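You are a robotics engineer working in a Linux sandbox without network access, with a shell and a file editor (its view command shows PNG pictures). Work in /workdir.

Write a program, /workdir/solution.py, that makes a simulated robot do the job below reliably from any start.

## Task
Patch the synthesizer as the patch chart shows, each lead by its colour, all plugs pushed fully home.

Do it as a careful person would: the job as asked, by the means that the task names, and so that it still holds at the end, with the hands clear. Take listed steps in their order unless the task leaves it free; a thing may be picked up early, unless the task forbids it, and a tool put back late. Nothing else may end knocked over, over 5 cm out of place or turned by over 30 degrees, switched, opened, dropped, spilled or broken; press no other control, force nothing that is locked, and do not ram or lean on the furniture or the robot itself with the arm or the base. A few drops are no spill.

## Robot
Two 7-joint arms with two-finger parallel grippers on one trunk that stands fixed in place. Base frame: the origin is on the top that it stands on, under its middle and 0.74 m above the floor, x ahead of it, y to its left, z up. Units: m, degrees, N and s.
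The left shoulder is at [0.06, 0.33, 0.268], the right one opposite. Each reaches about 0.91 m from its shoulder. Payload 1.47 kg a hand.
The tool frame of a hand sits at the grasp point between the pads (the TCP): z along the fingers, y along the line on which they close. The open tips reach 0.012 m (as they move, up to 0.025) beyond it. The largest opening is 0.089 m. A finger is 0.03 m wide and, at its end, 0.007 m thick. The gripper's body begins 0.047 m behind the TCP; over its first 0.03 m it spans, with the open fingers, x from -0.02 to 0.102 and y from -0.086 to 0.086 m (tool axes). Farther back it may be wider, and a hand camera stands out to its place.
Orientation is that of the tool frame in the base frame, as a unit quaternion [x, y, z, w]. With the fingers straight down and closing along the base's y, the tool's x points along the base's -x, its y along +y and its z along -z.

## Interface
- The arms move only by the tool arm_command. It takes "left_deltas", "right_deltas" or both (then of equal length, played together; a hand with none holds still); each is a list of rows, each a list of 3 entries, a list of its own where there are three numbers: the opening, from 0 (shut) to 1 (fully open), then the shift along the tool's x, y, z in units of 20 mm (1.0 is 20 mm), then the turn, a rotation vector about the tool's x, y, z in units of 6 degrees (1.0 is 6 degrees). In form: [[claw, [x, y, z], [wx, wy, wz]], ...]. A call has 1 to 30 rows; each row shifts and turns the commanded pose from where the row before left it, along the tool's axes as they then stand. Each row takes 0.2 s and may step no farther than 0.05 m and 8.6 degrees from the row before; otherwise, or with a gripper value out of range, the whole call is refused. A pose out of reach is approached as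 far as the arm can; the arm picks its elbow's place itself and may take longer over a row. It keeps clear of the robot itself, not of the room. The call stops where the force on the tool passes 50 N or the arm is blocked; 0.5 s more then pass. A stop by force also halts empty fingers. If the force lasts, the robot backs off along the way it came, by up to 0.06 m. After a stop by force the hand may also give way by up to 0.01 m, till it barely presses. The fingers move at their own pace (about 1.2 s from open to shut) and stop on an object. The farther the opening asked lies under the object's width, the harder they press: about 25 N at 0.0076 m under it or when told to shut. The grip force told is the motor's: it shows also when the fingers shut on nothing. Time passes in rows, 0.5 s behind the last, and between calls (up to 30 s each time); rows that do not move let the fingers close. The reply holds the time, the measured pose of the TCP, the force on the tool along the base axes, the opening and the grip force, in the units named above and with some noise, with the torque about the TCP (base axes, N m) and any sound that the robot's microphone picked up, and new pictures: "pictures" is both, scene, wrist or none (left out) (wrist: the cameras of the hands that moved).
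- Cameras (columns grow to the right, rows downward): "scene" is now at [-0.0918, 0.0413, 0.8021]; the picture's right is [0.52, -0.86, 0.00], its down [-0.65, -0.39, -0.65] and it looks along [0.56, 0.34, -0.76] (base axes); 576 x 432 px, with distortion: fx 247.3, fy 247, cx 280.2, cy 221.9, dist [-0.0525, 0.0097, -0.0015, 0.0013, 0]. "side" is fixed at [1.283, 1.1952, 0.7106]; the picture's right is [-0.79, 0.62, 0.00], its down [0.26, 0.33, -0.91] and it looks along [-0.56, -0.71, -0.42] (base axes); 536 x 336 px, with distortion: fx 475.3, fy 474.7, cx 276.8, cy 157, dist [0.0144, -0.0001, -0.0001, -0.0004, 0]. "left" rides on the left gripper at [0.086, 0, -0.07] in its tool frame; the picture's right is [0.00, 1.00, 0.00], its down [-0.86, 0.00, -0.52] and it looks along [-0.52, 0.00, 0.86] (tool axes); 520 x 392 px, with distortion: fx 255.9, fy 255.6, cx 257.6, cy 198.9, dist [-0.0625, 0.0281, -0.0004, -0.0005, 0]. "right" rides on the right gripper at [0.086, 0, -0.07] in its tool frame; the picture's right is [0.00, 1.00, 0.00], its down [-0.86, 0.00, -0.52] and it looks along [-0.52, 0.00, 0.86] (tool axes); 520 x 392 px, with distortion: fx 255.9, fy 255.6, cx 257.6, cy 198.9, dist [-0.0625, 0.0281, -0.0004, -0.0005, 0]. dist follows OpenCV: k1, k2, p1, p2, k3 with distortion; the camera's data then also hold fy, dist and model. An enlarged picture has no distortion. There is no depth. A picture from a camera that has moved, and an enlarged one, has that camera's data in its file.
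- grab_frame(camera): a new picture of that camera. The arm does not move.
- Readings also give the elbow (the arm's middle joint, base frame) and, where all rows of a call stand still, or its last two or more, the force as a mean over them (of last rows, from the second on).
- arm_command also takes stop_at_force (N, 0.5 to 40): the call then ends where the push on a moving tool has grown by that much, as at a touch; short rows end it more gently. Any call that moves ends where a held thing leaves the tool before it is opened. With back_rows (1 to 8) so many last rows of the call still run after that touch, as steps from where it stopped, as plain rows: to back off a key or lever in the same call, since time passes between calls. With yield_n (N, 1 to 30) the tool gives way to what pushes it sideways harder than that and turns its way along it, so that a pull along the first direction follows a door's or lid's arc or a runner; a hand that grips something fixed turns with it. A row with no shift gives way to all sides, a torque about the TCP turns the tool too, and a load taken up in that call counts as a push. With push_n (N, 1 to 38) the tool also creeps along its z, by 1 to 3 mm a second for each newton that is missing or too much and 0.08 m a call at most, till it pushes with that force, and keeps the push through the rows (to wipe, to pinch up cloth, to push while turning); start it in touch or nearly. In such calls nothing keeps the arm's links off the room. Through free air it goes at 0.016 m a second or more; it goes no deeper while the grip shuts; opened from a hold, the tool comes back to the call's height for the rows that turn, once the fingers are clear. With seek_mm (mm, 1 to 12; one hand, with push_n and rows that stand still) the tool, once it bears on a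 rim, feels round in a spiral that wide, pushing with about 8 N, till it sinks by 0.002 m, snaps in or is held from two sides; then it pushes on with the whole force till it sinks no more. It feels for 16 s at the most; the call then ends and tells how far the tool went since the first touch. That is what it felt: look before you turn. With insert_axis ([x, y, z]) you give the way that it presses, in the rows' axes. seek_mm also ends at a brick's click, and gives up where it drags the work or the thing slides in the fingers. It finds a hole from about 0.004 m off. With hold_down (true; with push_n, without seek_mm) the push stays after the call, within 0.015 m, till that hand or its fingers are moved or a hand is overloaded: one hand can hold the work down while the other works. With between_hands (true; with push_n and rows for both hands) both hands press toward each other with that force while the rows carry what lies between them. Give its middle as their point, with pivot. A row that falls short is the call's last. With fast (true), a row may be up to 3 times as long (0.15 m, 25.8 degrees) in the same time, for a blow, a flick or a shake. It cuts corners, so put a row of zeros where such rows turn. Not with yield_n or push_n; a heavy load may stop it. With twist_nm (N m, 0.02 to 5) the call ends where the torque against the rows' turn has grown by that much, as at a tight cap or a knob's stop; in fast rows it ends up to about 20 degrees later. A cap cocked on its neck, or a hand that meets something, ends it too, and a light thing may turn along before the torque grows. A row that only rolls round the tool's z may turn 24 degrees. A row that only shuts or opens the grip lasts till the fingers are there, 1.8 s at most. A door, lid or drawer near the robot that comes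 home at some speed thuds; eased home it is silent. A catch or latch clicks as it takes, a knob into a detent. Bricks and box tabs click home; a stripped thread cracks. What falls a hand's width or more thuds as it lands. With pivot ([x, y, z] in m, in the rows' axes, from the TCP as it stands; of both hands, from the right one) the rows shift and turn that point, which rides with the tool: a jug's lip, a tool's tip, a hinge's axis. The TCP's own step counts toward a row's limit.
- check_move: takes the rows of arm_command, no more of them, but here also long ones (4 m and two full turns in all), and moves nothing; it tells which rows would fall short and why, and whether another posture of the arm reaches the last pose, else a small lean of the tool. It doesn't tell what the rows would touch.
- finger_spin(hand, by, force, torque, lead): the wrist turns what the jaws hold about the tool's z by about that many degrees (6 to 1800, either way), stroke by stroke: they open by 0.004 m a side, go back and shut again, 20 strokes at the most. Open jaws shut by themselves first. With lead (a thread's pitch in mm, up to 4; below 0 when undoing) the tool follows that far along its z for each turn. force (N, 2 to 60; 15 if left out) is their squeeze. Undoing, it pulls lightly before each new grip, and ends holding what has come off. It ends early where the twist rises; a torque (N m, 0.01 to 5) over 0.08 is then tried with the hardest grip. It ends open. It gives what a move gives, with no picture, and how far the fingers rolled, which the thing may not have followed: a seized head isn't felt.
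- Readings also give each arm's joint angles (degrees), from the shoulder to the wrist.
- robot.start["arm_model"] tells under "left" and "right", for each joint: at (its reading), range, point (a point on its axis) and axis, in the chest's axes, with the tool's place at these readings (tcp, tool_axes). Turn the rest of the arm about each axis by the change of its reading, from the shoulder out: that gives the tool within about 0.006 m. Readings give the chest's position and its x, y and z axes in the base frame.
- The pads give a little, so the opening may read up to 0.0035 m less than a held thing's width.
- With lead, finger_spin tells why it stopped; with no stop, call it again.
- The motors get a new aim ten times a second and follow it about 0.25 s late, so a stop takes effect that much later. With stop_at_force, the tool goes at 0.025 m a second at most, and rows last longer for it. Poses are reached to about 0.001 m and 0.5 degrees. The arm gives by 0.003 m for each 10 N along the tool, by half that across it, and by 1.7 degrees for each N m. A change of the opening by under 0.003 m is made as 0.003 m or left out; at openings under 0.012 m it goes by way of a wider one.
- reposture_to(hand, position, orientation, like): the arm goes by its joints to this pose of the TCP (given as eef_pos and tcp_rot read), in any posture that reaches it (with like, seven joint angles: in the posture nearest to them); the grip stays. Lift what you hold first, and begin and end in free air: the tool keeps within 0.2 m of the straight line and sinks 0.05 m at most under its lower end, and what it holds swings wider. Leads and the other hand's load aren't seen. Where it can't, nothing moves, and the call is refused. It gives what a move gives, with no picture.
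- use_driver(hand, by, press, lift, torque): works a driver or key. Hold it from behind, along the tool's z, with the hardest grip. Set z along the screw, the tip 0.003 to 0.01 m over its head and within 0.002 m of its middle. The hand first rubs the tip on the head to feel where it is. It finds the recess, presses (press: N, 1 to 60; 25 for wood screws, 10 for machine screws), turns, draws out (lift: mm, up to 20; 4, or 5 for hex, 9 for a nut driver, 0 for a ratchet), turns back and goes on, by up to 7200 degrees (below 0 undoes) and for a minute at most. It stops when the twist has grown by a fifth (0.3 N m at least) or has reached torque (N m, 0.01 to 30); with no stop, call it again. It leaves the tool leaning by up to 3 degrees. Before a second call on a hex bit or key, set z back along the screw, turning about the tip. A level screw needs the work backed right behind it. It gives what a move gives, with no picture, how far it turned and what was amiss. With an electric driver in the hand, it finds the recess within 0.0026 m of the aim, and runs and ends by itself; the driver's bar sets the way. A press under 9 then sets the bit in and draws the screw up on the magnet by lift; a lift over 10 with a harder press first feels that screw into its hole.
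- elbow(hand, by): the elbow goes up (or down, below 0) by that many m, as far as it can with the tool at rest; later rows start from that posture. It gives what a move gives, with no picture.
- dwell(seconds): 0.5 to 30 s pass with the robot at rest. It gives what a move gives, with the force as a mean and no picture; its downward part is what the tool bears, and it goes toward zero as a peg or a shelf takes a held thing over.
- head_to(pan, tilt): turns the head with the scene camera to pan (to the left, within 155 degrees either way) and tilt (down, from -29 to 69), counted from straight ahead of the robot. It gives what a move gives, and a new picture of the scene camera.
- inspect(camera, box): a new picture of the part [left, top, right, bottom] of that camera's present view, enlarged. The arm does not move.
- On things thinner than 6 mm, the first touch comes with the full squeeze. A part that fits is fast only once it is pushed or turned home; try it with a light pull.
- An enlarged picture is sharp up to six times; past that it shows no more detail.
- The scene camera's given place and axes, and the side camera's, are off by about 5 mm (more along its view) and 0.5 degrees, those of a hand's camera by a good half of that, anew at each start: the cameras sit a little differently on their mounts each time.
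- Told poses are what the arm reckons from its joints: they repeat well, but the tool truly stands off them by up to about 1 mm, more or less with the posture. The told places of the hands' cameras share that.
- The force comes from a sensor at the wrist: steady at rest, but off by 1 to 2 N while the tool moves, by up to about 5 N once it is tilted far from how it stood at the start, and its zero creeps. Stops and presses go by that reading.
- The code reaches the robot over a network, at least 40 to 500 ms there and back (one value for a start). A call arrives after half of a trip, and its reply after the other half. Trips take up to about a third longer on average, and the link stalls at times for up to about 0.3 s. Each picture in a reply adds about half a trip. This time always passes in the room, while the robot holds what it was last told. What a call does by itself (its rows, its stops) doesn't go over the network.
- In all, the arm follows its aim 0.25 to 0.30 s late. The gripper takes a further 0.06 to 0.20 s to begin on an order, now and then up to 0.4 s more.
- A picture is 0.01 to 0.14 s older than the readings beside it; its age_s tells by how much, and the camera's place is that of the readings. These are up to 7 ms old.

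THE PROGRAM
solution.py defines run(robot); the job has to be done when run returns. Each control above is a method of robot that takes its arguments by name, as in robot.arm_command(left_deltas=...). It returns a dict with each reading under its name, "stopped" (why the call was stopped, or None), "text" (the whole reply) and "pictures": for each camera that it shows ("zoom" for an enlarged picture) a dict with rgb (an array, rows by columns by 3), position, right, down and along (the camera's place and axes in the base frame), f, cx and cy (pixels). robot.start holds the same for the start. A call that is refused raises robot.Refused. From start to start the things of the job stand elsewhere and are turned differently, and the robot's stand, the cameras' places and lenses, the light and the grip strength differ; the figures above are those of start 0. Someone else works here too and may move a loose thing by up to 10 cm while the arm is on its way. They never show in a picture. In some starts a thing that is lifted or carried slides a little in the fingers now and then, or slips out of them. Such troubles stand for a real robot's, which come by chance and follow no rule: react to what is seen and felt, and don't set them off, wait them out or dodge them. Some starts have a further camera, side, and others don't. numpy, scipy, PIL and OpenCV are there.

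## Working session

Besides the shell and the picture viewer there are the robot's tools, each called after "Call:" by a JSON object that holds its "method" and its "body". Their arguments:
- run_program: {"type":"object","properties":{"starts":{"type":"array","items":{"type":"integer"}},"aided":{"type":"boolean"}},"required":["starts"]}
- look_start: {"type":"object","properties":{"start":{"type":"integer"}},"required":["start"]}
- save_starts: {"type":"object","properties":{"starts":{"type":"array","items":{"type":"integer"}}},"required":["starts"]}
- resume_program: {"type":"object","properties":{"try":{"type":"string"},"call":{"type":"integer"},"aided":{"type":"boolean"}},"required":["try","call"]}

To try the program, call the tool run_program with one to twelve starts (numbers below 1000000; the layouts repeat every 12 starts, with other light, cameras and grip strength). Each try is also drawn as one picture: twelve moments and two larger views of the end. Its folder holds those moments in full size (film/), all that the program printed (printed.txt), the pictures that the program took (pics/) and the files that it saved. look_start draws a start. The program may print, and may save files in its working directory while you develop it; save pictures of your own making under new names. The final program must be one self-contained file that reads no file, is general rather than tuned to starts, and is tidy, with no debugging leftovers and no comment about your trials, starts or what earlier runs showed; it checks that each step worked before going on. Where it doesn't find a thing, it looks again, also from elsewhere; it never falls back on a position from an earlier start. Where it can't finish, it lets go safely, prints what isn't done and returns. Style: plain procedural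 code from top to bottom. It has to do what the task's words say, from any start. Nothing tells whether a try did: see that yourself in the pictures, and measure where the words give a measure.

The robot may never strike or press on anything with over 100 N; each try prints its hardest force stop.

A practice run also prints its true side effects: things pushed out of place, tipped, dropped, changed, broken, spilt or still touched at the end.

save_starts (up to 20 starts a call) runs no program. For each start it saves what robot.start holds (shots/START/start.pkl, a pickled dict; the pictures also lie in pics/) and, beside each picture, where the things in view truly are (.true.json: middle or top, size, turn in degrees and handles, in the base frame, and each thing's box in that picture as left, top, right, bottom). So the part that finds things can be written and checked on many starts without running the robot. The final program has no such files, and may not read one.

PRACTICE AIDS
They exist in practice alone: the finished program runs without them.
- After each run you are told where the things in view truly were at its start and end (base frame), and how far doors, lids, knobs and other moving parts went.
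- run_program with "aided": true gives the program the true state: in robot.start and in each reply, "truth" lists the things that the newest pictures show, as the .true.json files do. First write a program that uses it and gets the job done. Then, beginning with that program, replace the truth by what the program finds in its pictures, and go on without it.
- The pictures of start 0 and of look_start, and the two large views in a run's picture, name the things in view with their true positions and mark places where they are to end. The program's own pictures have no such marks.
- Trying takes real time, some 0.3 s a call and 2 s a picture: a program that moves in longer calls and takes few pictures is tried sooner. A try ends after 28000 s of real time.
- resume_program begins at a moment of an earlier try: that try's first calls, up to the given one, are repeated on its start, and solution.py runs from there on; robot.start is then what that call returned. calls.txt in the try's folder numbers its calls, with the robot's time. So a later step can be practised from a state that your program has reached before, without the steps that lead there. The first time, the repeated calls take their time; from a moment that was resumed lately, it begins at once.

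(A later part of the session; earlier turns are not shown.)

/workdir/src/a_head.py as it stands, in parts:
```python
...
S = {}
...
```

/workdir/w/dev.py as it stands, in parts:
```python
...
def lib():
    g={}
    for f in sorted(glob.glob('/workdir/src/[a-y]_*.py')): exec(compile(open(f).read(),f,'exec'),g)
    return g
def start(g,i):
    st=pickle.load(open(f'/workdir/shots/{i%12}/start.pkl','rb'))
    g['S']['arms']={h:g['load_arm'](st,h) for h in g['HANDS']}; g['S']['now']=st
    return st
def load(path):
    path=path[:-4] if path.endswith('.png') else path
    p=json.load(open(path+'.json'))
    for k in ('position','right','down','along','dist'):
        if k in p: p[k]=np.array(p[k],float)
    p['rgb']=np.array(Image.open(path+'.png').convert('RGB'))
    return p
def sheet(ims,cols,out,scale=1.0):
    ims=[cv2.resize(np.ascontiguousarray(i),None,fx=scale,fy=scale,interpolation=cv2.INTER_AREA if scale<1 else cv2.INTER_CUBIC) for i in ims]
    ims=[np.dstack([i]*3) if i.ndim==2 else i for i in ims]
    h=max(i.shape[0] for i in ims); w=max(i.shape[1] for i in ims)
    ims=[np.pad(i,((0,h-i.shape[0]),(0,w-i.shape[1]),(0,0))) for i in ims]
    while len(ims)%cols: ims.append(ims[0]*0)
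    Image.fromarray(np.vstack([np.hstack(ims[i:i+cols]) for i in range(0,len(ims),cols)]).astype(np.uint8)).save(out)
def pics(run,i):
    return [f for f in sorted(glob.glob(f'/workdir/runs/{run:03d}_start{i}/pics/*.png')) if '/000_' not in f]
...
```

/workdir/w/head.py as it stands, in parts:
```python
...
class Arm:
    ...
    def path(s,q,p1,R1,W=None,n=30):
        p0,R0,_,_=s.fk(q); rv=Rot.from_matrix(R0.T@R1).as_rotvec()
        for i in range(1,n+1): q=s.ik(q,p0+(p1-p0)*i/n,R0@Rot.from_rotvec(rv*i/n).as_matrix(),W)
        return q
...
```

```bash
cd /workdir && cat src/g_plugs.py w/dev.py w/t17.py w/t18.py w/e3.py w/s1.py
```

```text
# ---------------------------------------------------------------- finding plugs

def camera_offset(view, p, R):
    """How far a hand's camera sits off its told place, in its own axes, from the open fingers' tips; or None."""
    cell = 0.00015
    wide, inner, depth = FINGER_CORNER
    across, along = np.meshgrid(np.arange(-40, 71) * cell, np.arange(-55, 26) * cell)
    finger = np.float32((along > 0) | (across > FINGER_THICKNESS) | (across < 0.54 * along))
    steps = np.arange(-150, 151) * cell
    image = np.minimum(grey(view), 0.6 * np.percentile(grey(view), 70))
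    matrix, target = np.zeros((3, 3)), np.zeros(3)
    for side in (1.0, -1.0):
        corner = p + R @ [wide, side * inner, depth]
        places = grid(corner, side * R[:, 1], R[:, 2], steps, steps)
        _, likeness, _, (column, line) = cv2.minMaxLoc(
            cv2.matchTemplate(sample(view, image, places), finger, cv2.TM_CCOEFF_NORMED))
        log("finger", likeness)  #DEV
        if likeness < 0.85:
            return None
        way = unit(places[line + 55, column + 40] - view["position"])
        matrix += np.eye(3) - np.outer(way, way)
        target += (np.eye(3) - np.outer(way, way)) @ corner
    offset = optics(view)[2] @ (np.linalg.solve(matrix, target) - view["position"])
    return offset if np.linalg.norm(offset) < 0.015 else None


def barrel_misses(centre, axis, seen):
    """By how much a barrel's outline lies outside of what some views show, in sixteen directions each."""
    side = unit(np.cross(axis, UP))
    angles = np.arange(24)[:, None] * np.pi / 12
    rim = BARREL_RADIUS * (np.cos(angles) * side + np.sin(angles) * np.cross(side, axis))
    rims = np.vstack([centre + rim + axis * end for end in (-BARREL_END, BARREL_END - 0.0005)])
    ways = np.array([level(yaw)[:2] for yaw in np.arange(16) * 22.5]).T
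    misses = []
    for view, outline in seen:
        pixel = (centre - view["position"]) @ view["along"] / view["f"]
        misses.append(((project(view, rims) @ ways).max(axis=0) - (outline @ ways).max(axis=0) - 0.4) * pixel)
    return np.concatenate(misses)


def fit_plug(plug, seen, height_doubt, pitch_doubt):
    """A plug's place and direction from its barrel's outlines, starting from a rough guess."""
    def axis_of(guess):
        return level(guess[3]) * np.cos(np.radians(guess[4])) + UP * np.sin(np.radians(guess[4]))

    def cost(guess):
        misses = barrel_misses(guess[:3], axis_of(guess), seen) + guess[5]
        return np.r_[misses / 0.0002, (guess - first)[[2, 4, 5]] / [height_doubt, pitch_doubt, 0.0002]]

    first = np.r_[plug["centre"], heading(plug["axis"]), np.degrees(np.arcsin(plug["axis"][2])), 0.0]
    fitted = least_squares(cost, first, loss="soft_l1", x_scale=[0.001, 0.001, 0.001, 3.0, 3.0, 0.0002]).x
    misses = barrel_misses(fitted[:3], axis_of(fitted), seen) + fitted[5]
    return {"centre": fitted[:3], "axis": axis_of(fitted), "miss": float(np.sqrt(np.mean(misses ** 2))),
            "seen": seen}


def plug_pattern(view, pure, centre, axes):
    """For each direction, how well a view shows a black sleeve and a cable that way and a bare pin the other."""
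    def along(image, distances, aside=0.0):
        sides = np.cross(UP, axes)[:, None] * aside
        return sample(view, image, centre + axes[:, None] * np.array(distances)[:, None] + sides, np.nan)

    beside = np.fmax(*[along(view["value"], [0.019], aside)[:, 0] for aside in (-0.009, 0.009)])
    sleeve = along(view["value"], [0.017, 0.019, 0.021]).min(axis=1) / (beside + 1.0)
    pin = along(view["saturation"], [-0.021, -0.026, -0.031, -0.036]).mean(axis=1)
    cable = np.max([along(pure, [0.028, 0.032], aside).max(axis=1) for aside in (-0.002, 0.0, 0.002)], axis=0)
    barrel = along(pure, [-0.008, 0.008]).min(axis=1)
    return np.nan_to_num(np.clip((0.9 - sleeve) / 0.45, 0, 1) + 0.5 * np.clip((0.55 - pin) / 0.25, 0, 1)
                         + 0.5 * np.clip(1.0 + cable / 0.12, 0, 1) + 0.5 * np.clip(1.0 + barrel / 0.12, 0, 1))


def behind_chart(view, place):
    corner, across, slope = S["chart"]
    a, b, share = np.linalg.solve(np.c_[across, slope, view["position"] - place], view["position"] - corner)
    return -0.03 < a < 1.03 and -0.03 < b < 1.03 and 0 < share < 1.1


def plugs_in(view, colour, height):
    """The plugs of a colour that a view shows, if they lie at about that height; the clearest first."""
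    pure = purity(view, colour)
    axes = np.array([level(yaw) for yaw in range(0, 360, 5)])
    found = []
    for margin in (-0.05, 0.0, 0.05, 0.11):
        for outline, centre in patches(view, morph(np.uint8(pure > margin), cv2.MORPH_CLOSE, 3), height, 0.0042, 0.0125):
            pattern = plug_pattern(view, pure, centre, axes)
            pattern = (pattern + np.roll(pattern, 1) + np.roll(pattern, -1)) / 3
            if pattern.max() > 1.8 and not behind_chart(view, centre):
                near = (pattern > pattern.max() - 0.15) & (axes @ axes[pattern.argmax()] > 0.8)
                plug = fit_plug({"centre": centre, "axis": unit(axes[near].sum(axis=0))}, [(view, outline)], 0.0002, 1.0)
                plug["likeness"] = pattern.max() - plug["miss"] / 0.002
                found.append(plug)
    return distinct([plug for plug in found if plug["likeness"] > 1.4])


def distinct(plugs):
    """The clearest sighting of each plug."""
    kept = []
    for plug in sorted(plugs, key=lambda plug: -plug["likeness"]):
        if all(np.linalg.norm(plug["centre"] - other["centre"]) > 0.013 for other in kept):
            kept.append(plug)
    return kept


import sys,pickle,glob,json,numpy as np,cv2
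from PIL import Image
np.set_printoptions(precision=4,suppress=True,linewidth=220)
def lib():
    g={}
    for f in sorted(glob.glob('/workdir/src/[a-y]_*.py')): exec(compile(open(f).read(),f,'exec'),g)
    return g
def start(g,i):
    st=pickle.load(open(f'/workdir/shots/{i%12}/start.pkl','rb'))
    g['S']['arms']={h:g['load_arm'](st,h) for h in g['HANDS']}; g['S']['now']=st
    return st
def load(path):
    path=path[:-4] if path.endswith('.png') else path
    p=json.load(open(path+'.json'))
    for k in ('position','right','down','along','dist'):
        if k in p: p[k]=np.array(p[k],float)
    p['rgb']=np.array(Image.open(path+'.png').convert('RGB'))
    return p
def sheet(ims,cols,out,scale=1.0):
    ims=[cv2.resize(np.ascontiguousarray(i),None,fx=scale,fy=scale,interpolation=cv2.INTER_AREA if scale<1 else cv2.INTER_CUBIC) for i in ims]
    ims=[np.dstack([i]*3) if i.ndim==2 else i for i in ims]
    h=max(i.shape[0] for i in ims); w=max(i.shape[1] for i in ims)
    ims=[np.pad(i,((0,h-i.shape[0]),(0,w-i.shape[1]),(0,0))) for i in ims]
    while len(ims)%cols: ims.append(ims[0]*0)
    Image.fromarray(np.vstack([np.hstack(ims[i:i+cols]) for i in range(0,len(ims),cols)]).astype(np.uint8)).save(out)
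def pics(run,i):
    return [f for f in sorted(glob.glob(f'/workdir/runs/{run:03d}_start{i}/pics/*.png')) if '/000_' not in f]
def truth0(i):
    out={}
    for f in glob.glob(f'/workdir/shots/{i%12}/pics/*.true.json'):
        d=json.load(open(f))
        for t in (d if isinstance(d,list) else d.get('things',d)):
            out[(t['name'],tuple(t.get('centre',[0,0,0])))]=t
    return list(out.values())
def plugs0(i):
    return [(t['name'].split()[0],np.array(t['centre'])) for t in truth0(i) if 'plug' in t['name']]
def panel0(i):
    G=sorted([p for c,p in plugs0(i) if c=='green']+[p for c,p in plugs0(i) if c=='blue'],key=lambda p:p[0])
    Y=sorted([p for c,p in plugs0(i) if c=='yellow'],key=lambda p:p[0])
    t=(G[2]+G[3]-Y[0]-Y[1]); t[2]=0; t/=np.linalg.norm(t); n=np.array([t[1],-t[0],0])
    yaw=np.degrees(np.arctan2(n[1],n[0]))+np.degrees(np.arctan2(-0.003,0.32))*0
    return G[0]*[1,1,0]-0.072*n-(0.134+5*0.034)*t,yaw
def tool_of(v):
    a=np.array([[0,1,0],[-0.8564,0,-0.5163],[-0.5163,0,0.8564]])
    R=np.array([v['right'],v['down'],v['along']]).T@a
    return v['position']-R@[0.086,0,-0.07],R
def all_plugs(i):
    out=[]; P=plugs0(i); o,yaw=panel0(i); n=np.array([np.cos(np.radians(yaw)),np.sin(np.radians(yaw)),0])
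    P=P+[('purple',p-0.075*n) for c,p in P if c=='yellow']
    for c in set(c for c,_ in P):
        a,b=sorted([p for k,p in P if k==c],key=lambda p:p[0]); w=(b-a)/np.linalg.norm(b-a); t=np.array([-w[1],w[0],0])
        out+=[(c,a+0.0115*t,t),(c,b+0.0115*t,t)]
    return out
import sys; sys.path.insert(0,'w')
from dev import *
g=lib(); L=[]; g['log']=lambda *a: L.append(a); globals().update(g)
from collections import Counter,defaultdict
C=Counter(); E=defaultdict(list); ims=[]
import time; t0=time.time()
for run,starts,idx in ((11,range(108,120),(1,2,3,4,5,7,9,12,13,15,16,17,19,20,21,23)),(9,range(12),(1,4,6,31))):
  for s in starts:
    P=pics(run,s); T=all_plugs(s); S['chart']=read_chart(load(pics(11,108+s%12)[11]))[1]
    for i in idx:
        v=load(P[i]); H,W=v['rgb'].shape[:2]
        for c in COLOURS:
            if run==9 and i==31 and c=='green': continue
            h=0.007 if c in('red','orange') else 0.019
            F=plugs_in(v,c,h); used=set()
            for k,p,t in T:
                if k!=c: continue
                px=project(v,np.array([p-0.04*t,p+0.035*t]))
                vis=(px>0).all() and (px<[W,H]).all()
                d=[np.linalg.norm(f['centre']-p) for f in F]
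                if d and min(d)<0.019:
                    j=int(np.argmin(d)); used.add(j); e=wrap(heading(F[j]['axis'])-heading(t))
                    if vis: E[run,i].append((abs(e),F[j]['likeness'])); C[run,i,'hit']+=1
                    if abs(e)>25 and vis: C[run,i,'yaw']+=1; ims.append((v,p,'yaw %d %s'%(e,c)))
                elif vis:
                    x,y=project(v,p).astype(int)
                    if i in(1,2,3) or v['value'][y,x]>45: C[run,i,'miss']+=1; ims.append((v,p,'miss '+c))
            for j,f in enumerate(F):
                if j not in used: C[run,i,'false']+=1; ims.append((v,f['centre'],'false %.1f %s'%(f['likeness'],c)))
for k in E: print(k,[C[k+(w,)] for w in('hit','miss','false','yaw')],np.percentile(np.array(E[k])[:,0],[50,90,100]).round(0),np.percentile(np.array(E[k])[:,1],[0,10,50]).round(2))
print(len(ims),time.time()-t0)
out=[]
for v,p,t in ims[::max(1,len(ims)//96)][:96]:
    x,y=project(v,p); r=0.06*v['f']/((p-v['position'])@v['along'])
    im=cv2.warpAffine(v['rgb'],np.array([[70/r,0,70-70/r*x],[0,70/r,70-70/r*y]]),(140,140)); cv2.putText(im,t,(2,12),0,0.4,(0,255,255)); out.append(im)
sheet(out,12,'w/a.png')
import sys; sys.path.insert(0,'w')
from dev import *
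g=lib(); L=[]; g['log']=lambda *a: L.append(a); globals().update(g)
ims=[]; D=[]
for s in range(108,120):
    P=pics(11,s); T=all_plugs(s); S['chart']=read_chart(load(P[11]))[1]
    for c,i in (('green',13),('red',17),('orange',21)):
        p,t=max([(p,t) for k,p,t in T if k==c],key=lambda a:a[0][0])
        seen=[]
        for j in (i,i+2):
            v=load(P[j]); f=min(plugs_in(v,c,p[2]),key=lambda f:np.linalg.norm(f['centre']-p)); seen+=f['seen']
        def cost(x):
            g['BARREL_RADIUS']=x[5]; g['BARREL_END']=x[6]
            return barrel_misses(x[:3],level(x[3])*np.cos(np.radians(x[4]))+UP*np.sin(np.radians(x[4])),seen)/0.0002
        r=least_squares(cost,np.r_[p,heading(t),0,0.007,0.0125],x_scale=[1e-3]*3+[3,3,1e-3,1e-3]); x=r.x
        D.append(np.r_[(x[:3]-p)@np.array([t,np.cross(UP,t),UP]).T*1e3,wrap(x[3]-heading(t)),x[4],x[5:]*1e3,np.sqrt(np.mean(r.fun**2))*0.2]); 
        if s<112: print(s,c,D[-1].round(2))
        if s in(108,110):
          for v,o in seen:
            im=v['rgb'].copy(); im[o[:,1],o[:,0]]=(0,255,255); x0,y0=o.mean(0).astype(int); ims.append(im[max(0,y0-100):y0+100,x0-70:x0+70])
        g['BARREL_RADIUS']=0.007; g['BARREL_END']=0.0125
print(np.mean(D,0),np.std(D,0)); sheet(ims,6,'w/a.png',2)
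import pickle
def tr(r,name):
    return [np.array(t['centre']) for t in r.get('truth',[]) if name+' patch plug' in t['name']]
def run(robot):
    wake(robot)
    for h in HANDS: park(h)
    r=call('head_to',pan=0,tilt=58); scene=r['pictures']['scene']; T={c:tr(r,c) if len(tr(r,c))==2 else tr(robot.start,c) for c in COLOURS}
    v=close_up('scene',scene,[[0.3,-0.4,0],[0.7,-0.4,0],[0.3,0.45,0],[0.7,0.45,0]]); S['panel']=find_case(v)
    close_up('scene',scene,[on_panel(u,w,0.02) for u in(-0.1,0.25) for w in (0,0.24)])
    close_up('scene',scene,[on_panel(u,w,0.02) for u in(0.2,0.55) for w in (0,0.24)])
    for h in HANDS: photo(h)
    for h in HANDS:
        go(h,(0.64,0.36*SIDE[h],0.13),tool_down(0)); call('inspect',camera=h,box=[120,150,400,361])
        go(h,on_panel(0.22+0.1*SIDE[h],0.12,0.2),tool_down(S['panel'][1])); photo(h); park(h)
    go('left',(0.364,0.14,0.447),tool_down(0,22)); v=photo('left'); dots=np.array([p for _,p in chart_dots(v)]); _,m,a=best_line(dots,0.004)
    S['chart']=read_chart(close_up('left',v,[m+a*0.26,m-a*0.26]))[1]
    S['claw']['left']=0.027/0.089
    for c in ('green','red','orange'):
        G=sorted(T[c],key=lambda p:p[0]); n=unit(G[1]-G[0]); t=np.cross(UP,n); yaw=heading(t)
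        P=G[1]+0.016*t
        try:
            go('left',P+[0,0,0.11]+0.04*n*(1 if c=='orange' else -1),tool_down(yaw)); set_grip('left',0.027); v=photo('left'); close_up('left',v,[P-0.05*t,P+0.02*t],25)
            glide('left',P+[0,0,0.065]); close_up('left',photo('left'),[P-0.05*t,P+0.02*t],25)
            if c=='orange':
                glide('left',P+[0,0,0.02],stop_at_force=8); set_grip('left',0); call('inspect',camera='left',box=[170,215,346,347]); set_grip('left',0.027)
            rise('left',0.2)
        except Setback as e: log('SETBACK',c,e); print(c,e)
    pickle.dump(T,open('T.pkl','wb'))
import sys; sys.path.insert(0,'w')
from dev import *
run=int(sys.argv[1]); idx=[int(v) for v in sys.argv[2].split(',')]; starts=[int(v) for v in sys.argv[3].split(',')]
sheet([load(pics(run,s)[i])['rgb'] for s in starts for i in idx],int(sys.argv[4]),'w/a.png',float(sys.argv[5]))
```

```bash
cd /workdir && python3 w/t18.py; cat w/e2.py; tail -80 runs/007_start0/solution.py
```

```text
108 green [ 2.38  0.48  4.66 -0.19  3.29  6.66 10.7   0.54]
108 red [ 3.26  0.87  5.79 -2.04  5.75  6.46 10.66  0.47]
108 orange [ 2.04  0.2   4.1  -0.1   1.9   7.08 10.43  0.42]
109 green [ 2.05 -0.23  2.59  0.12  3.43  6.71 10.68  0.47]
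109 red [ 6.54  1.67  7.56 -6.55 77.01  7.84  0.25  3.9 ]
109 orange [-0.89  1.11 -1.47  0.71  2.46  6.4  11.39  0.98]
110 green [-2.35  0.06  3.56  0.21  3.03  6.6  10.4   0.38]
110 red [-0.27  1.05  7.5   1.34 15.56  5.9  11.53  0.64]
110 orange [-2.42 -1.43  3.61  0.48  0.78  7.04 10.55  0.11]
111 green [ 2.64  2.02  3.42  0.44  4.29  6.73 10.7   0.44]
111 red [ 2.2   3.96  4.24  1.41  8.92  5.02 11.67  0.26]
111 orange [ 1.84  3.95  2.83  1.94 -5.1   4.66 11.22  0.36]
[-0.552  -0.2529  1.3486  0.1515  6.5866  6.6194 10.7607  0.5499] [ 3.0204  2.0126  4.2889  1.6191 14.7724  0.5976  2.8968  0.6954]
def tr(r,name='green patch plug'):
    return [np.array(t['centre']) for t in r.get('truth',[]) if name in t['name']]
def run(robot):
    wake(robot)
    for h in HANDS: park(h)
    r=call('head_to',pan=0,tilt=58)
    G=sorted(tr(r) if len(tr(r))==2 else tr(robot.start),key=lambda p:p[0]); log(G)
    n=unit(G[1]-G[0]); t=np.cross(UP,n); yaw=heading(n)
    J6=G[0]-0.072*n-0.134*t; J6[2]=0.048
    def at(u,v,z): 
        p=J6+(u-6)*0.034*t+v*n; p[2]=z; return p
    P=G[1]+0.016*t
    S['claw']['left']=0.3
    go('left',P+[0,0,0.11],tool_down(yaw+90)); set_grip('left',0.027)
    glide('left',P+[0,0,0.02]); set_grip('left',0); call('inspect',camera='left',box=[170,215,346,347])
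    glide('left',P+[0,0,0.24])
    go('left',at(7.5,0.09,0.38),tool_down(yaw,0,-15))
    glide('left',at(7.5,0.09,0.15),tool_down(yaw))
    glide('left',at(7,0.06,0.068),tool_down(yaw))
    call('inspect',camera='left',box=[170,215,346,347])
    def attempt(dy,dz,tilt=0,dyaw=0):
        R=tool_down(yaw+dyaw,tilt)
        tip=at(7,0.006,0.048+dz)+dy*t
        glide('left',tip-R@[-0.05,0,0.02],R)
        p0=pose('left')[0]; f0=force('left')
        r=play('left',[row('left',R.T@(-n*0.0015))]*18,stop_at_force=9)
        p=pose('left')[0]; f=force('left')-f0
        log('TEST',dy,dz,tilt,dyaw,'depth %.1f'%(((p0-p)@n-0.006)*1e3),'side %.1f %.1f'%((p-p0)@t*1e3,(p-p0)[2]*1e3),'F',np.round([f@n,f@t,f[2]],1),r['stopped'])
        glide('left',p0,step=0.004)
    for dz in (0,1,-1,2,-2,3,-3,4,-4,5.5,-5.5): attempt(0,dz*1e-3)
    call('inspect',camera='left',box=[170,215,346,347])
    for dy in (1,-1,2,-2,3,-3,4,-4): attempt(dy*1e-3,0)
    call('inspect',camera='left',box=[170,215,346,347])
    for dyaw in (3,-3,6,-6): attempt(0,0,0,dyaw)
    for tilt in (3,-3,6,-6,10,-10):
        attempt(0,0,tilt); call('inspect',camera='left',box=[170,215,346,347])
S={}
def go(robot,hand,p,R,claw,**kw):
    p0,R0=pose(S['r'],hand)
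    rows=rows_between(p0,R0,np.array(p,float),R,claw,kw.pop('step',0.04))
    for i in range(0,len(rows),30):
        S['r']=robot.arm_command(**{hand+'_deltas':rows[i:i+30]},**kw)
    r=S['r']
    p2,R2=pose(r,hand)
    print('go',hand,np.round(p,4),'err',np.round((p2-p)*1000,1),np.round(np.degrees(Rot.from_matrix(R.T@R2).as_rotvec()),2),r['stopped'],r[hand+'_joint angles'],r[hand+'_contact_force'],r[hand+'_grip_width'],r['time'])
    return r
def rotm(a,t):
    K=np.array([[0,-a[2],a[1]],[a[2],0,-a[0]],[-a[1],a[0],0]]); return np.eye(3)+np.sin(t)*K+(1-np.cos(t))*K@K
class Arm:
    def __init__(s,st,hand):
        m=st['arm_model'][hand]; c=np.array(st['chest position'])
        s.at=np.array(m['at']); s.P=np.array(m['point'])+c; s.A=np.array(m['axis']); s.A/=np.linalg.norm(s.A,axis=1,keepdims=True)
        s.tcp=np.array(m['tcp'])+c; s.T=Rot.from_matrix(np.array(m['tool_axes']).T).as_matrix(); s.rng=np.array(m['range'])
    def fk(s,q):
        R=np.eye(3);t=np.zeros(3);P=[];A=[]
        for i in range(7):
            P.append(R@s.P[i]+t);A.append(R@s.A[i])
            Ri=rotm(s.A[i],np.radians(q[i]-s.at[i])); t=t+R@(s.P[i]-Ri@s.P[i]); R=R@Ri
        return R@s.tcp+t,R@s.T,np.array(P),np.array(A)
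    def jac(s,q):
        p,R,P,A=s.fk(q); return p,R,np.vstack([np.cross(A,p-P).T,A.T])
    def ik(s,q,p1,R1,W=None,it=30):
        q=np.array(q,float); W=np.ones(7) if W is None else W
        for _ in range(it):
            p,R,J=s.jac(q); e=np.r_[p1-p,Rot.from_matrix(R1@R.T).as_rotvec()]
            if np.abs(e).max()<1e-5: break
            q+=np.degrees(W*(J.T@np.linalg.solve((J*W)@J.T+1e-5*np.eye(6),e)))
        return q
    def path(s,q,p1,R1,W=None,n=30):
        p0,R0,_,_=s.fk(q); rv=Rot.from_matrix(R0.T@R1).as_rotvec()
        for i in range(1,n+1): q=s.ik(q,p0+(p1-p0)*i/n,R0@Rot.from_rotvec(rv*i/n).as_matrix(),W)
        return q
def swivel(robot,a,hand,j1):
    r=S['r'];q=np.array(r[hand+'_joint angles']);p,R=pose(r,hand)
    pm,Rm,_,_=a.fk(q)
    W=np.array([0,1,1,1,1,1,1.])
    for t in np.linspace(q[0],j1,12)[1:]:
        q[0]=t;q=a.ik(q,pm,Rm,W)
    r=S['r']=robot.reposture_to(hand=hand,position=list(p),orientation=r[hand+'_tcp_rot'],like=list(q))
    print('swivel',q.round(1),r[hand+'_joint angles'],r['time'],r[hand+'_eef_pos'])
def side(robot,X,h=45):
    c=np.array([[-0.7858,0.6184,0.0],[0.2575,0.3272,-0.9092],[-0.5623,-0.7145,-0.4164]])@(np.array(X)-[1.283,1.1952,0.7106])
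    u,v=276.8+475*c[0]/c[2],157+475*c[1]/c[2]
    robot.inspect(camera='side',box=[int(u-h*1.6),max(0,int(v-h)),int(u+h*1.6),int(v+h)])
def show(r,hand='left'):
    S['r']=r
    print(r['time'],r[hand+'_eef_pos'],r[hand+'_tcp_rot'],r[hand+'_contact_force'],r[hand+'_wrist_torque'],r[hand+'_grip_width'],r[hand+'_finger_force'],r['stopped'],[l for l in r['text'].split('\n') if not l.startswith(('left_','right_','chest','head','time','left joints','right joints'))])
Z=[0,0,0]
def jgo(robot,a,hand,p,R,j1,dry=False):
    r=S['r'];q=np.array(r[hand+'_joint angles']);p0,R0,_,_=a.fk(q)
    W=np.array([0,1,1,1,1,1,1.]);rv=Rot.from_matrix(R0.T@R).as_rotvec();q0=q[0]
    for t in np.linspace(0,1,30)[1:]:
        q[0]=q0+(j1-q0)*t;q=a.ik(q,p0+(np.array(p)-p0)*t,R0@Rot.from_rotvec(rv*t).as_matrix(),W)
    if dry: S['r']={hand+'_joint angles':q}; print(q.round(1)); return
    r=S['r']=robot.reposture_to(hand=hand,position=[float(v) for v in p],orientation=list(Rot.from_matrix(R).as_quat()),like=list(q))
    print('jgo',q.round(1),r[hand+'_joint angles'],r['time'],r[hand+'_eef_pos'],r['stopped'])
def run(robot):
    S['r']=robot.start
    t0=time.time()
    J=np.array([0.4515,0.0453,0.0465])
    r=robot.start
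    pref=np.array([0.4831,0.0449,0.0678]); Rref=down(1.2)
    for i in range(24):
        p,R=pose(r,'left'); F=Rref.T@np.array(r['left_contact_force']); e=Rref.T@(pref-p)
        rv=np.degrees(Rot.from_matrix(R.T@Rref).as_rotvec())
        d=e*0.6+F*0.00012; d[0]=-0.0012
        r=robot.arm_command(left_deltas=[[0,list(d/0.02),list(rv*0.8/6)]]);print('cmd',(d*1000).round(2).tolist(),(rv*0.8).round(2).tolist());show(r); print('     R',r['right_eef_pos'],r['right_contact_force'],r['left_joint angles'])
        if r['left_contact_force'][0]>36: break
    robot.inspect(camera='left',box=[190,210,326,312])
    side(robot,J,25)
    show(robot.arm_command(left_deltas=[[0,[0.7,0,0],Z]]))
    show(robot.arm_command(left_deltas=[[0.22,Z,Z]]))
    show(robot.arm_command(left_deltas=[[0.22,[0.2,0,-1.5],Z]]))
    robot.inspect(camera='left',box=[190,180,326,282])
    side(robot,J,25)
    print(time.time()-t0)
```

View /workdir/start0/pics/000_scene.png

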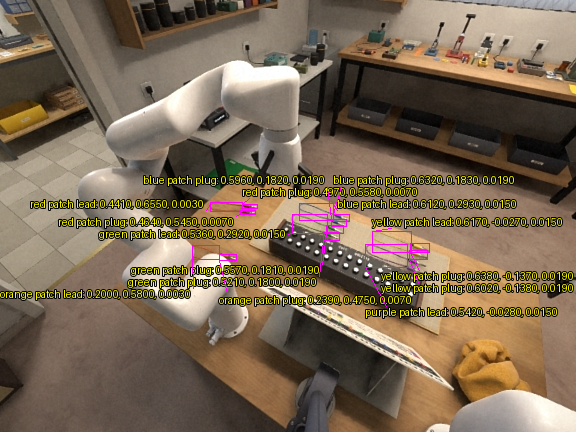

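View /workdir/start0/pics/000_side.png

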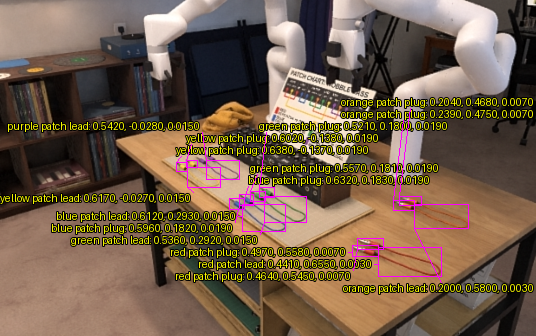

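View /workdir/w/a.png

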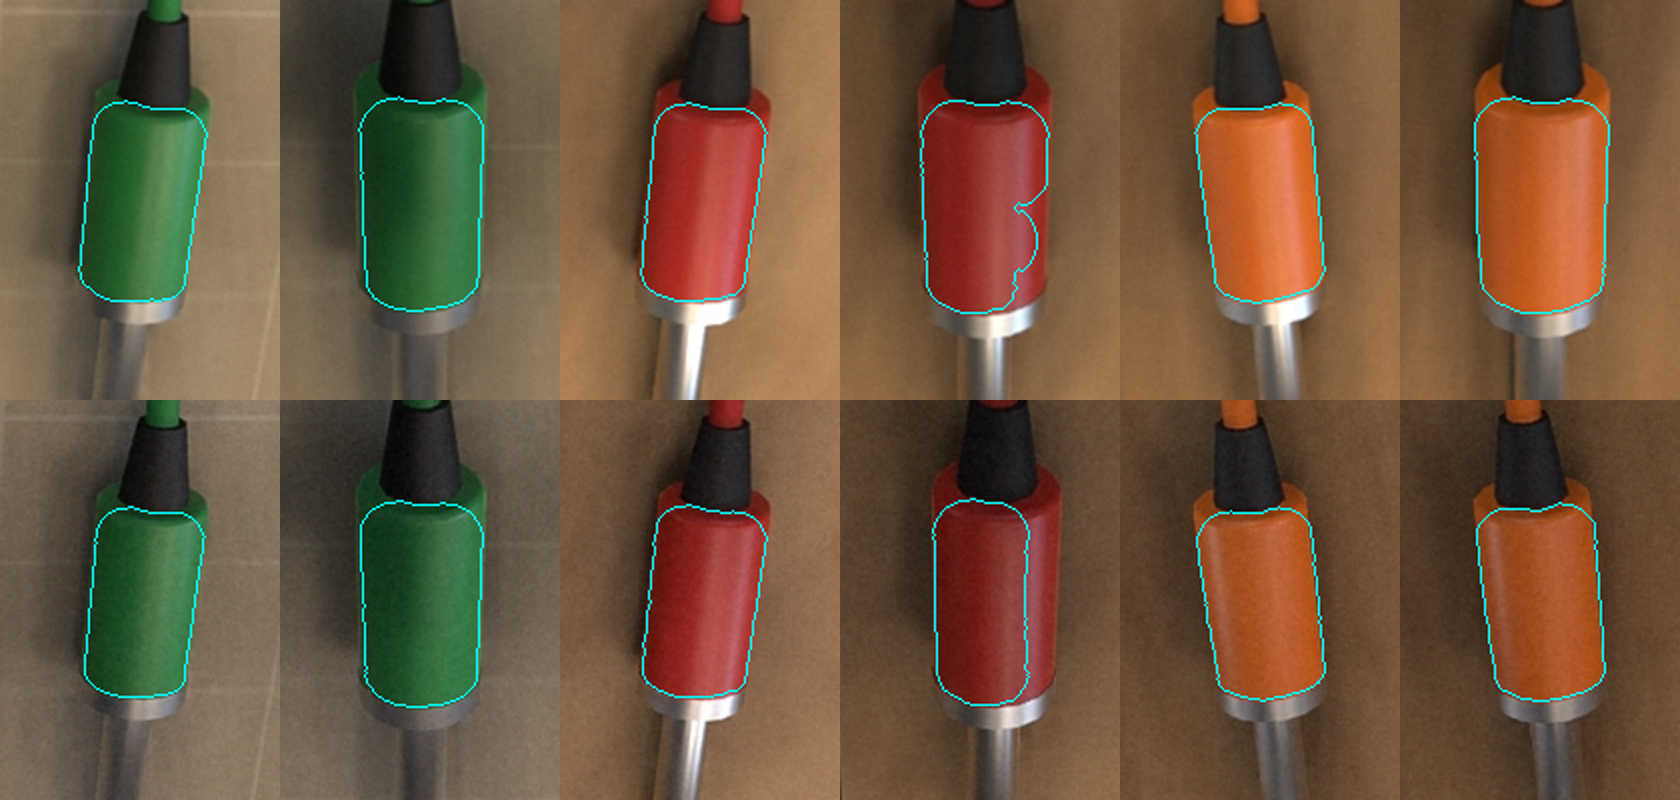

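```bash
cd /workdir && python3 - <<'E'
import sys; sys.path.insert(0,'w')
from dev import *
ims=[]
for s in (0,3,7): 
    P=pics(9,s); ims+=[load(P[i])['rgb'] for i in (9,29,30)]
ims+=[load(pics(11,s)[24])['rgb'] for s in (108,110,113)]
sheet(ims,3,'w/a.png',1)
E
sed -n 1,200p runs/009_start0/solution.py | grep -n "def run" ; tail -45 runs/009_start0/solution.py
```

```text
def log(*a):  #DEV
    print("%6.1f" % S["now"]["time"], *[np.round(v, 4).tolist() if isinstance(v, (np.ndarray, float)) else v for v in a], flush=True)  #DEV
def trace(control, arguments, reply):  #DEV
    S["calls"] = S.get("calls", 0) + 1  #DEV
    notes = [l for l in reply.get("text", "").split("\n") if not l.startswith(("left_", "right_", "chest", "head pan", "time", "hardest"))]  #DEV
    hand = arguments.get("hand") or ("left" if "left_deltas" in arguments else "right" if "right_deltas" in arguments else None)  #DEV
    if hand:  #DEV
        log("   #%d" % S["calls"], control[:3], hand[0].upper(), reply[hand + "_eef_pos"], [int(v) for v in reply[hand + "_joint angles"]], "F", reply[hand + "_contact_force"], reply[hand + "_grip_width"], reply["stopped"] or "", notes or "")  #DEV
    else:  #DEV
        log("   #%d" % S["calls"], control, arguments.get("camera", ""), notes if control != "inspect" and notes else "")  #DEV
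def tr(r,name='green patch plug'):
    return [np.array(t['centre']) for t in r.get('truth',[]) if name in t['name']]
def run(robot):
    wake(robot)
    for h in HANDS: park(h)
    r=call('head_to',pan=0,tilt=58)
    G=sorted(tr(r) if len(tr(r))==2 else tr(robot.start),key=lambda p:p[0]); log(G)
    call('inspect',camera='scene',box=[120,110,440,350])
    go('left',(0.364,0.14,0.447),tool_down(0,22)); call('grab_frame',camera='left'); call('inspect',camera='left',box=[100,60,420,300])
    n=unit(G[1]-G[0]); t=np.cross(UP,n); yaw=heading(n)
    J6=G[0]-0.072*n-0.134*t; J6[2]=0.048
    def at(u,v,z): 
        p=J6+(u-6)*0.034*t+v*n; p[2]=z; return p
    go('left',at(9,0.11,0.2),tool_down(yaw)); call('grab_frame',camera='left')
    call('inspect',camera='left',box=[100,120,420,360])
    P=G[1]+0.016*t
    S['claw']['left']=0.3
    go('left',P+[0,0,0.11],tool_down(yaw+90)); set_grip('left',0.027); call('grab_frame',camera='left')
    glide('left',P+[0,0,0.065]); call('grab_frame',camera='left'); call('inspect',camera='left',box=[170,190,346,322])
    glide('left',P+[0,0,0.02]); set_grip('left',0); call('inspect',camera='left',box=[190,215,326,317])
    glide('left',P+[0,0,0.24]); call('inspect',camera='left',box=[190,215,326,317])
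    def look():
        r=call('grab_frame',camera='scene'); log('T',[np.round([(p-J6)@t/0.034+6,(p-J6)@n,p[2]],3).tolist() for p in tr(r)])
        call('inspect',camera='scene',box=[180,60,380,210]); call('grab_frame',camera='left')
    go('left',at(7.5,0.09,0.38),tool_down(yaw,0,-15)); look()
    call('dwell',seconds=1); look()
    glide('left',at(7.5,0.09,0.25),tool_down(yaw));look()
    glide('left',at(7.5,0.09,0.15),tool_down(yaw));look()
    glide('left',at(6,0.06,0.12),tool_down(yaw));look()
    glide('left',at(6,0.06,0.068),tool_down(yaw));look()
    call('inspect',camera='left',box=[150,200,366,362])
    call('inspect',camera='left',box=[200,240,316,327])
    go('right',(0.55,-0.3,0.2),tool_down(0)); call('grab_frame',camera='right')
```

View /workdir/w/a.png

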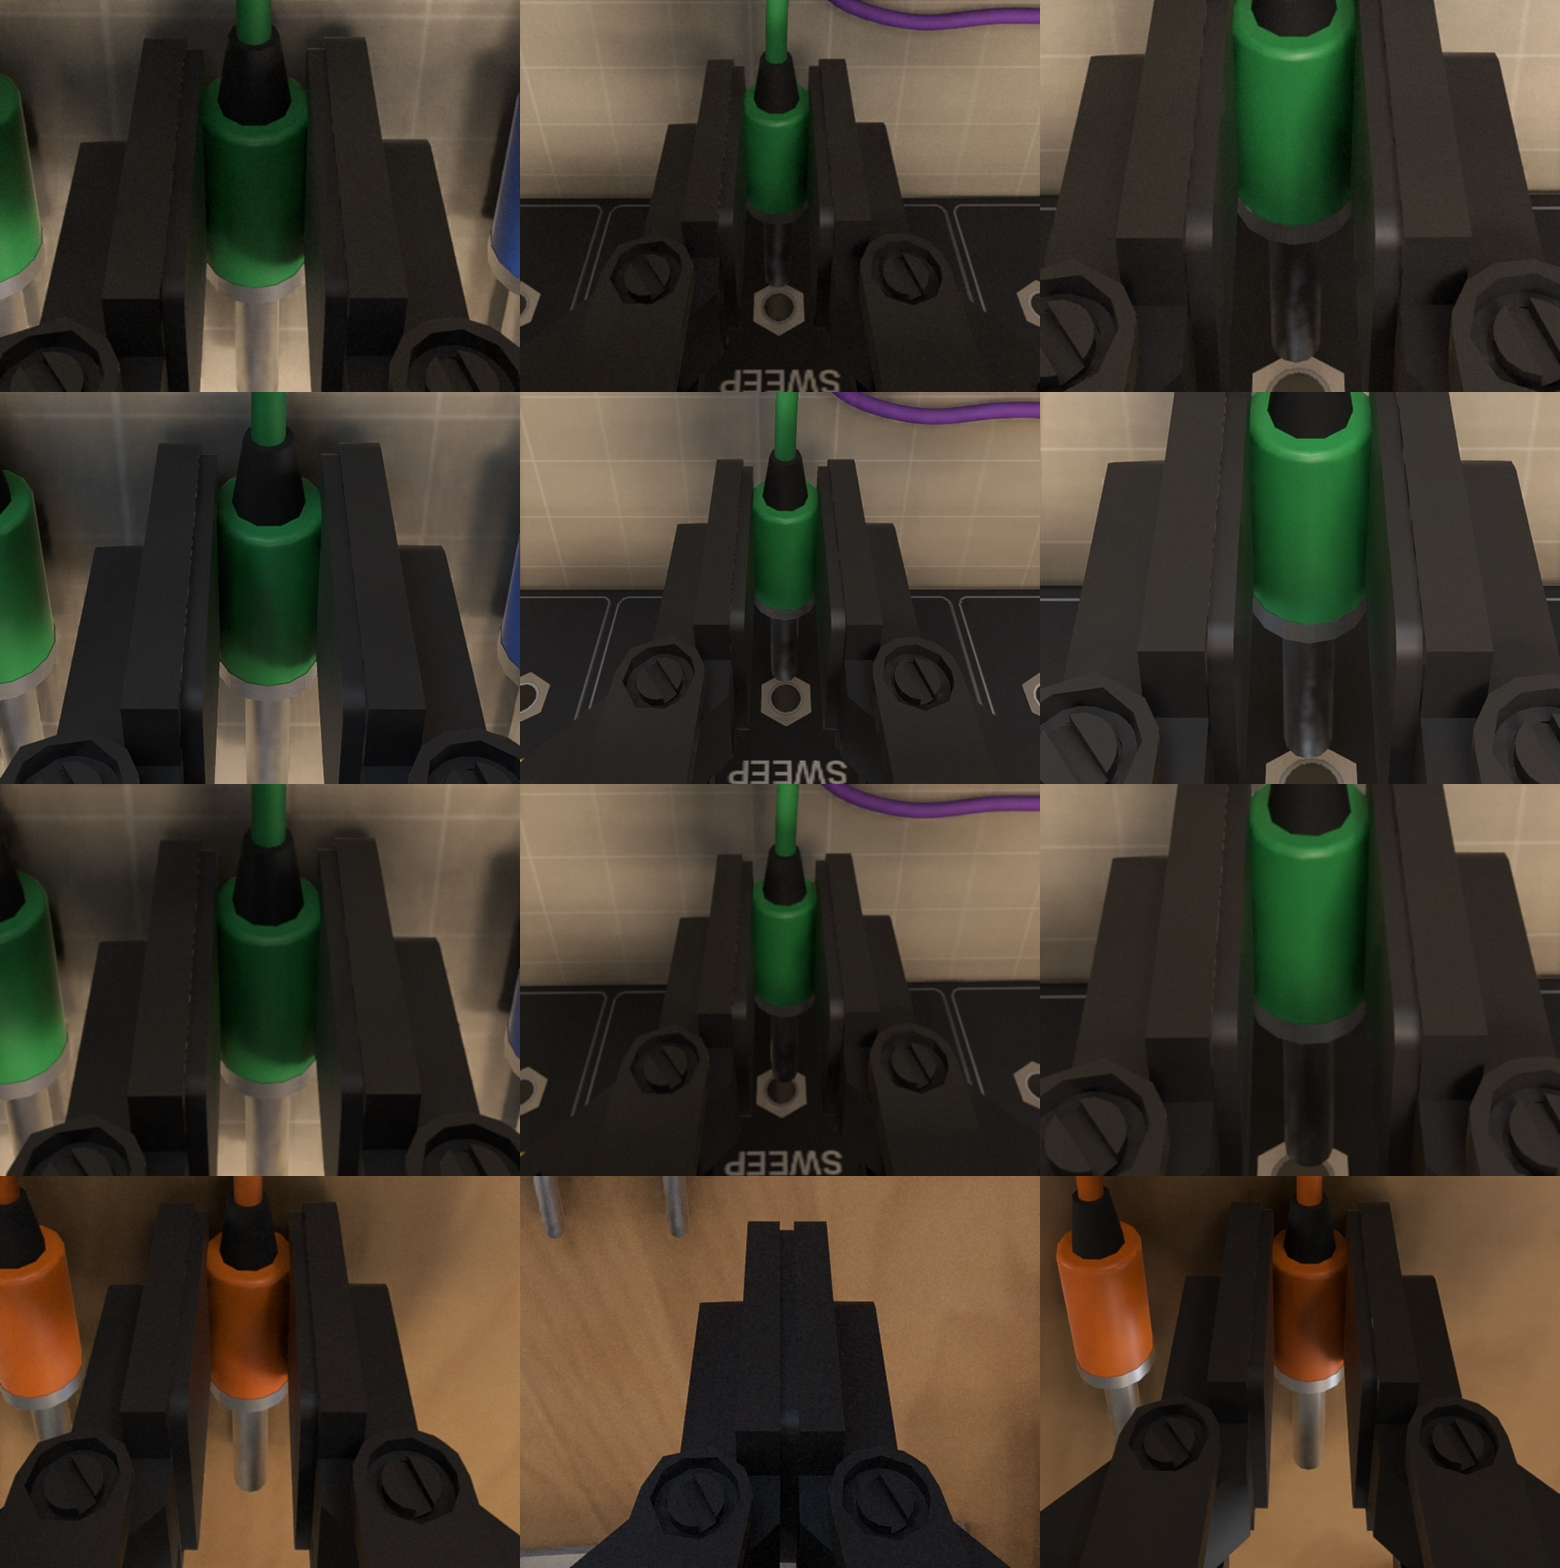

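```bash
cd /workdir && tail -12 runs/011_start110/log.txt | cut -c1-200; cat runs/011_start110/printed.txt | tail; for s in 108 109 110 111 112 113 114 115 116 117 118 119; do grep "arm L" runs/011_start$s/log.txt | tail -3 | head -1 | awk '{print $NF, $(NF-1), $(NF-2)}'; done; python3 w/s1.py 11 20,22,23,24 110 4 0.8
```

```text
  40.2    #38 rep L [0.2724, 0.4102, 0.1169] [-146, 72, 122, 167, -55, 79, 103] F [0.2, 0.2, 0.4] 0.0273  
  41.0    #39 arm L [0.2726, 0.4103, 0.1169] [-145, 72, 122, 167, -54, 79, 103] F [0.3, 0.1, 0.3] 0.0273  
  41.0    #40 grab_frame left pic 20
  41.0    #41 inspect left pic 21
  42.0    #42 arm L [0.2628, 0.4114, 0.1071] [-148, 73, 121, 169, -56, 79, 102] F [0.4, 0.1, -0.1] 0.0273  ["left hand out of reach, approached as far as the arm can: row 1 (row 1: the arm would meet 
  42.0    #43 grab_frame left pic 22
  42.0    #44 inspect left pic 23
  43.0    #45 arm L [0.2629, 0.4114, 0.1071] [-148, 73, 121, 169, -56, 79, 102] F [0.7, 0.1, -0.1] 0.0273  ["left hand out of reach, approached as far as the arm can: row 1 (row 1: the arm would meet 
  44.2    #46 arm L [0.2629, 0.4114, 0.1071] [-148, 73, 121, 169, -56, 79, 102] F [0.6, 0.1, 0.0] 0.0  
  44.2    #47 inspect left pic 24
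  45.8    #48 arm L [0.2629, 0.4114, 0.1071] [-148, 73, 121, 169, -56, 79, 102] F [0.5, -0.1, -0.1] 0.0267  
  47.0    #49 arm L [0.2634, 0.4105, 0.1996] [-144, 75, 138, 159, -40, 91, 102] F [0.2, 0.0, 0.0] 0.0267  
0.014 0.4] 0.0,
0.0139 -0.2] -0.2,
0.0 0.0] 0.1,
0.0141 0.3] 0.1,
0.014 0.2] 0.0,
0.0141 -0.1] 0.0,
0.014 0.3] 0.1,
0.014 0.1] -0.1,
0.0136 0.2] -0.3,
0.0139 0.0] 0.0,
0.0141 0.0] 0.2,
0.014 0.1] -0.1,
```

View /workdir/w/a.png

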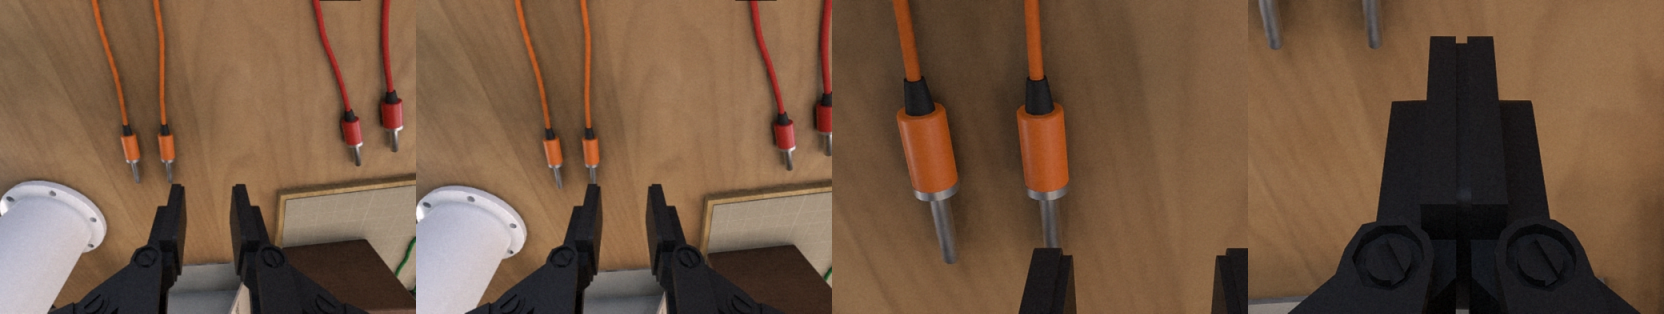

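```bash
cd /workdir && grep "#42" runs/011_start110/log.txt; for s in 108 109 110 111 112 113 114 115 116 117 118 119; do echo $s; grep -E "#38|#45" runs/011_start$s/log.txt | cut -c1-110; done; grep -l "out of reach" runs/0*/log.txt runs/0*/printed.txt; python3 - <<'E'
import sys; sys.path.insert(0,'w')
from dev import *
g=lib(); globals().update(g)
for i in (0,1,2):
    st=start(g,i); print(st['arm_model']['left']['range'],st['arm_model']['left']['at'],S['arms']['left']['points'][0])
E
```

```text
  42.0    #42 arm L [0.2628, 0.4114, 0.1071] [-148, 73, 121, 169, -56, 79, 102] F [0.4, 0.1, -0.1] 0.0273  ["left hand out of reach, approached as far as the arm can: row 1 (row 1: the arm would meet the robot's body; short by 0.016 m and 0.0 degrees)"]
108
  42.9    #38 rep L [0.2746, 0.4982, 0.1171] [31, -74, -66, 158, -62, 83, 112] F [0.0, 0.1, 0.1] 0.0269  
  47.9    #45 arm L [0.2359, 0.4904, 0.0271] [22, -74, -86, 168, -82, 75, 111] F [0.0, 0.0, 0.4] 0.0269  
109
  43.8    #38 rep L [0.2694, 0.3975, 0.1171] [30, -67, -52, 169, -50, 74, 127] F [-0.1, 0.1, 0.4] 0.0264  
  49.0    #45 arm L [0.2312, 0.3866, 0.0268] [24, -66, -77, 180, -77, 66, 131] F [0.2, -0.1, -0.1] 0.0264  
110
  40.2    #38 rep L [0.2724, 0.4102, 0.1169] [-146, 72, 122, 167, -55, 79, 103] F [0.2, 0.2, 0.4] 0.0273  
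  43.0    #45 arm L [0.2629, 0.4114, 0.1071] [-148, 73, 121, 169, -56, 79, 102] F [0.7, 0.1, -0.1] 0.0273  ["l
111
  50.5    #38 rep L [0.3085, 0.5663, 0.1169] [40, -72, -74, 145, -67, 84, 116] F [0.0, -0.2, 0.2] 0.0269  
  57.3    #45 arm L [0.2707, 0.5533, 0.027] [33, -75, -89, 154, -83, 77, 116] F [0.3, 0.1, 0.4] 0.0269  
112
  52.7    #38 rep L [0.3839, 0.3535, 0.1167] [49, -29, -54, 153, -31, 49, 85] F [-0.2, 0.1, -0.2] 0.0265  
  59.7    #45 arm L [0.3478, 0.3709, 0.0273] [53, -14, -69, 163, -33, 25, 81] F [0.1, 0.1, 0.0] 0.0265  
113
  43.1    #38 rep L [0.3033, 0.5594, 0.1179] [-120, -57, 72, 148, 58, 70, 21] F [0.1, 0.1, 0.1] 0.0269  
  48.1    #45 arm L [0.2659, 0.5452, 0.0267] [-124, -53, 89, 157, 73, 57, 12] F [0.0, -0.1, 0.1] 0.0269  
114
  43.9    #38 rep L [0.3316, 0.535, 0.1168] [40, -54, -73, 147, -57, 68, 99] F [-0.1, 0.1, 0.2] 0.0268  
  48.7    #45 arm L [0.292, 0.5335, 0.027] [39, -53, -90, 155, -73, 57, 102] F [-0.1, 0.0, 0.3] 0.0268  
115
  42.5    #38 rep L [0.3917, 0.4041, 0.1167] [46, -28, -60, 150, -33, 49, 85] F [-0.2, -0.1, 0.0] 0.0272  
  47.4    #45 arm L [0.3534, 0.416, 0.0262] [56, -14, -80, 160, -33, 25, 80] F [0.0, -0.3, 0.1] 0.0272  
116
  44.4    #38 rep L [0.32, 0.4985, 0.1172] [39, -61, -69, 152, -59, 73, 91] F [0.1, -0.3, -0.3] 0.0272  
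  49.1    #45 arm L [0.2814, 0.5072, 0.0273] [36, -61, -88, 159, -77, 63, 91] F [0.3, -0.3, -0.3] 0.0272  
117
  57.3    #38 rep L [0.3021, 0.5066, 0.1166] [40, -75, -70, 153, -65, 85, 101] F [-0.1, 0.1, 0.1] 0.0271  
  64.5    #45 arm L [0.2618, 0.5086, 0.0272] [31, -76, -87, 161, -83, 78, 99] F [-0.1, -0.1, 0.0] 0.0271  
118
  44.1    #38 rep L [0.3428, 0.2803, 0.1164] [51, -35, -44, 160, -31, 50, 109] F [0.0, 0.3, 0.0] 0.0272  
  49.1    #45 arm L [0.3045, 0.2901, 0.0263] [51, -20, -53, 171, -39, 26, 110] F [-0.2, 0.3, -0.2] 0.0272  
119
  62.1    #38 rep L [0.3003, 0.465, 0.117] [42, -76, -67, 157, -64, 85, 138] F [0.6, -0.1, 0.1] 0.0268  
  70.7    #45 arm L [0.265, 0.447, 0.0267] [34, -76, -86, 168, -83, 77, 139] F [0.0, 0.4, 0.2] 0.0268  
runs/011_start110/log.txt
runs/002_start0/printed.txt
[[-175.0, 175.0], [-116.0, 118.0], [-175.0, 175.0], [-3.0, 181.0], [-175.0, 175.0], [-95.0, 178.0], [-175.0, 175.0]] [84.85, -63.28, -39.79, 124.67, -36.92, 107.94, -128.7] [0.0599 0.3299 0.2681]
[[-175.0, 175.0], [-116.0, 118.0], [-175.0, 175.0], [-3.0, 181.0], [-175.0, 175.0], [-95.0, 178.0], [-175.0, 175.0]] [64.09, -44.73, -24.41, 121.99, -17.16, 99.6, -136.75] [0.06  0.33  0.268]
[[-175.0, 175.0], [-116.0, 118.0], [-175.0, 175.0], [-3.0, 181.0], [-175.0, 175.0], [-95.0, 178.0], [-175.0, 175.0]] [72.69, -45.14, -41.65, 128.04, -28.23, 89.01, -138.89] [0.06   0.3301 0.2678]
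```

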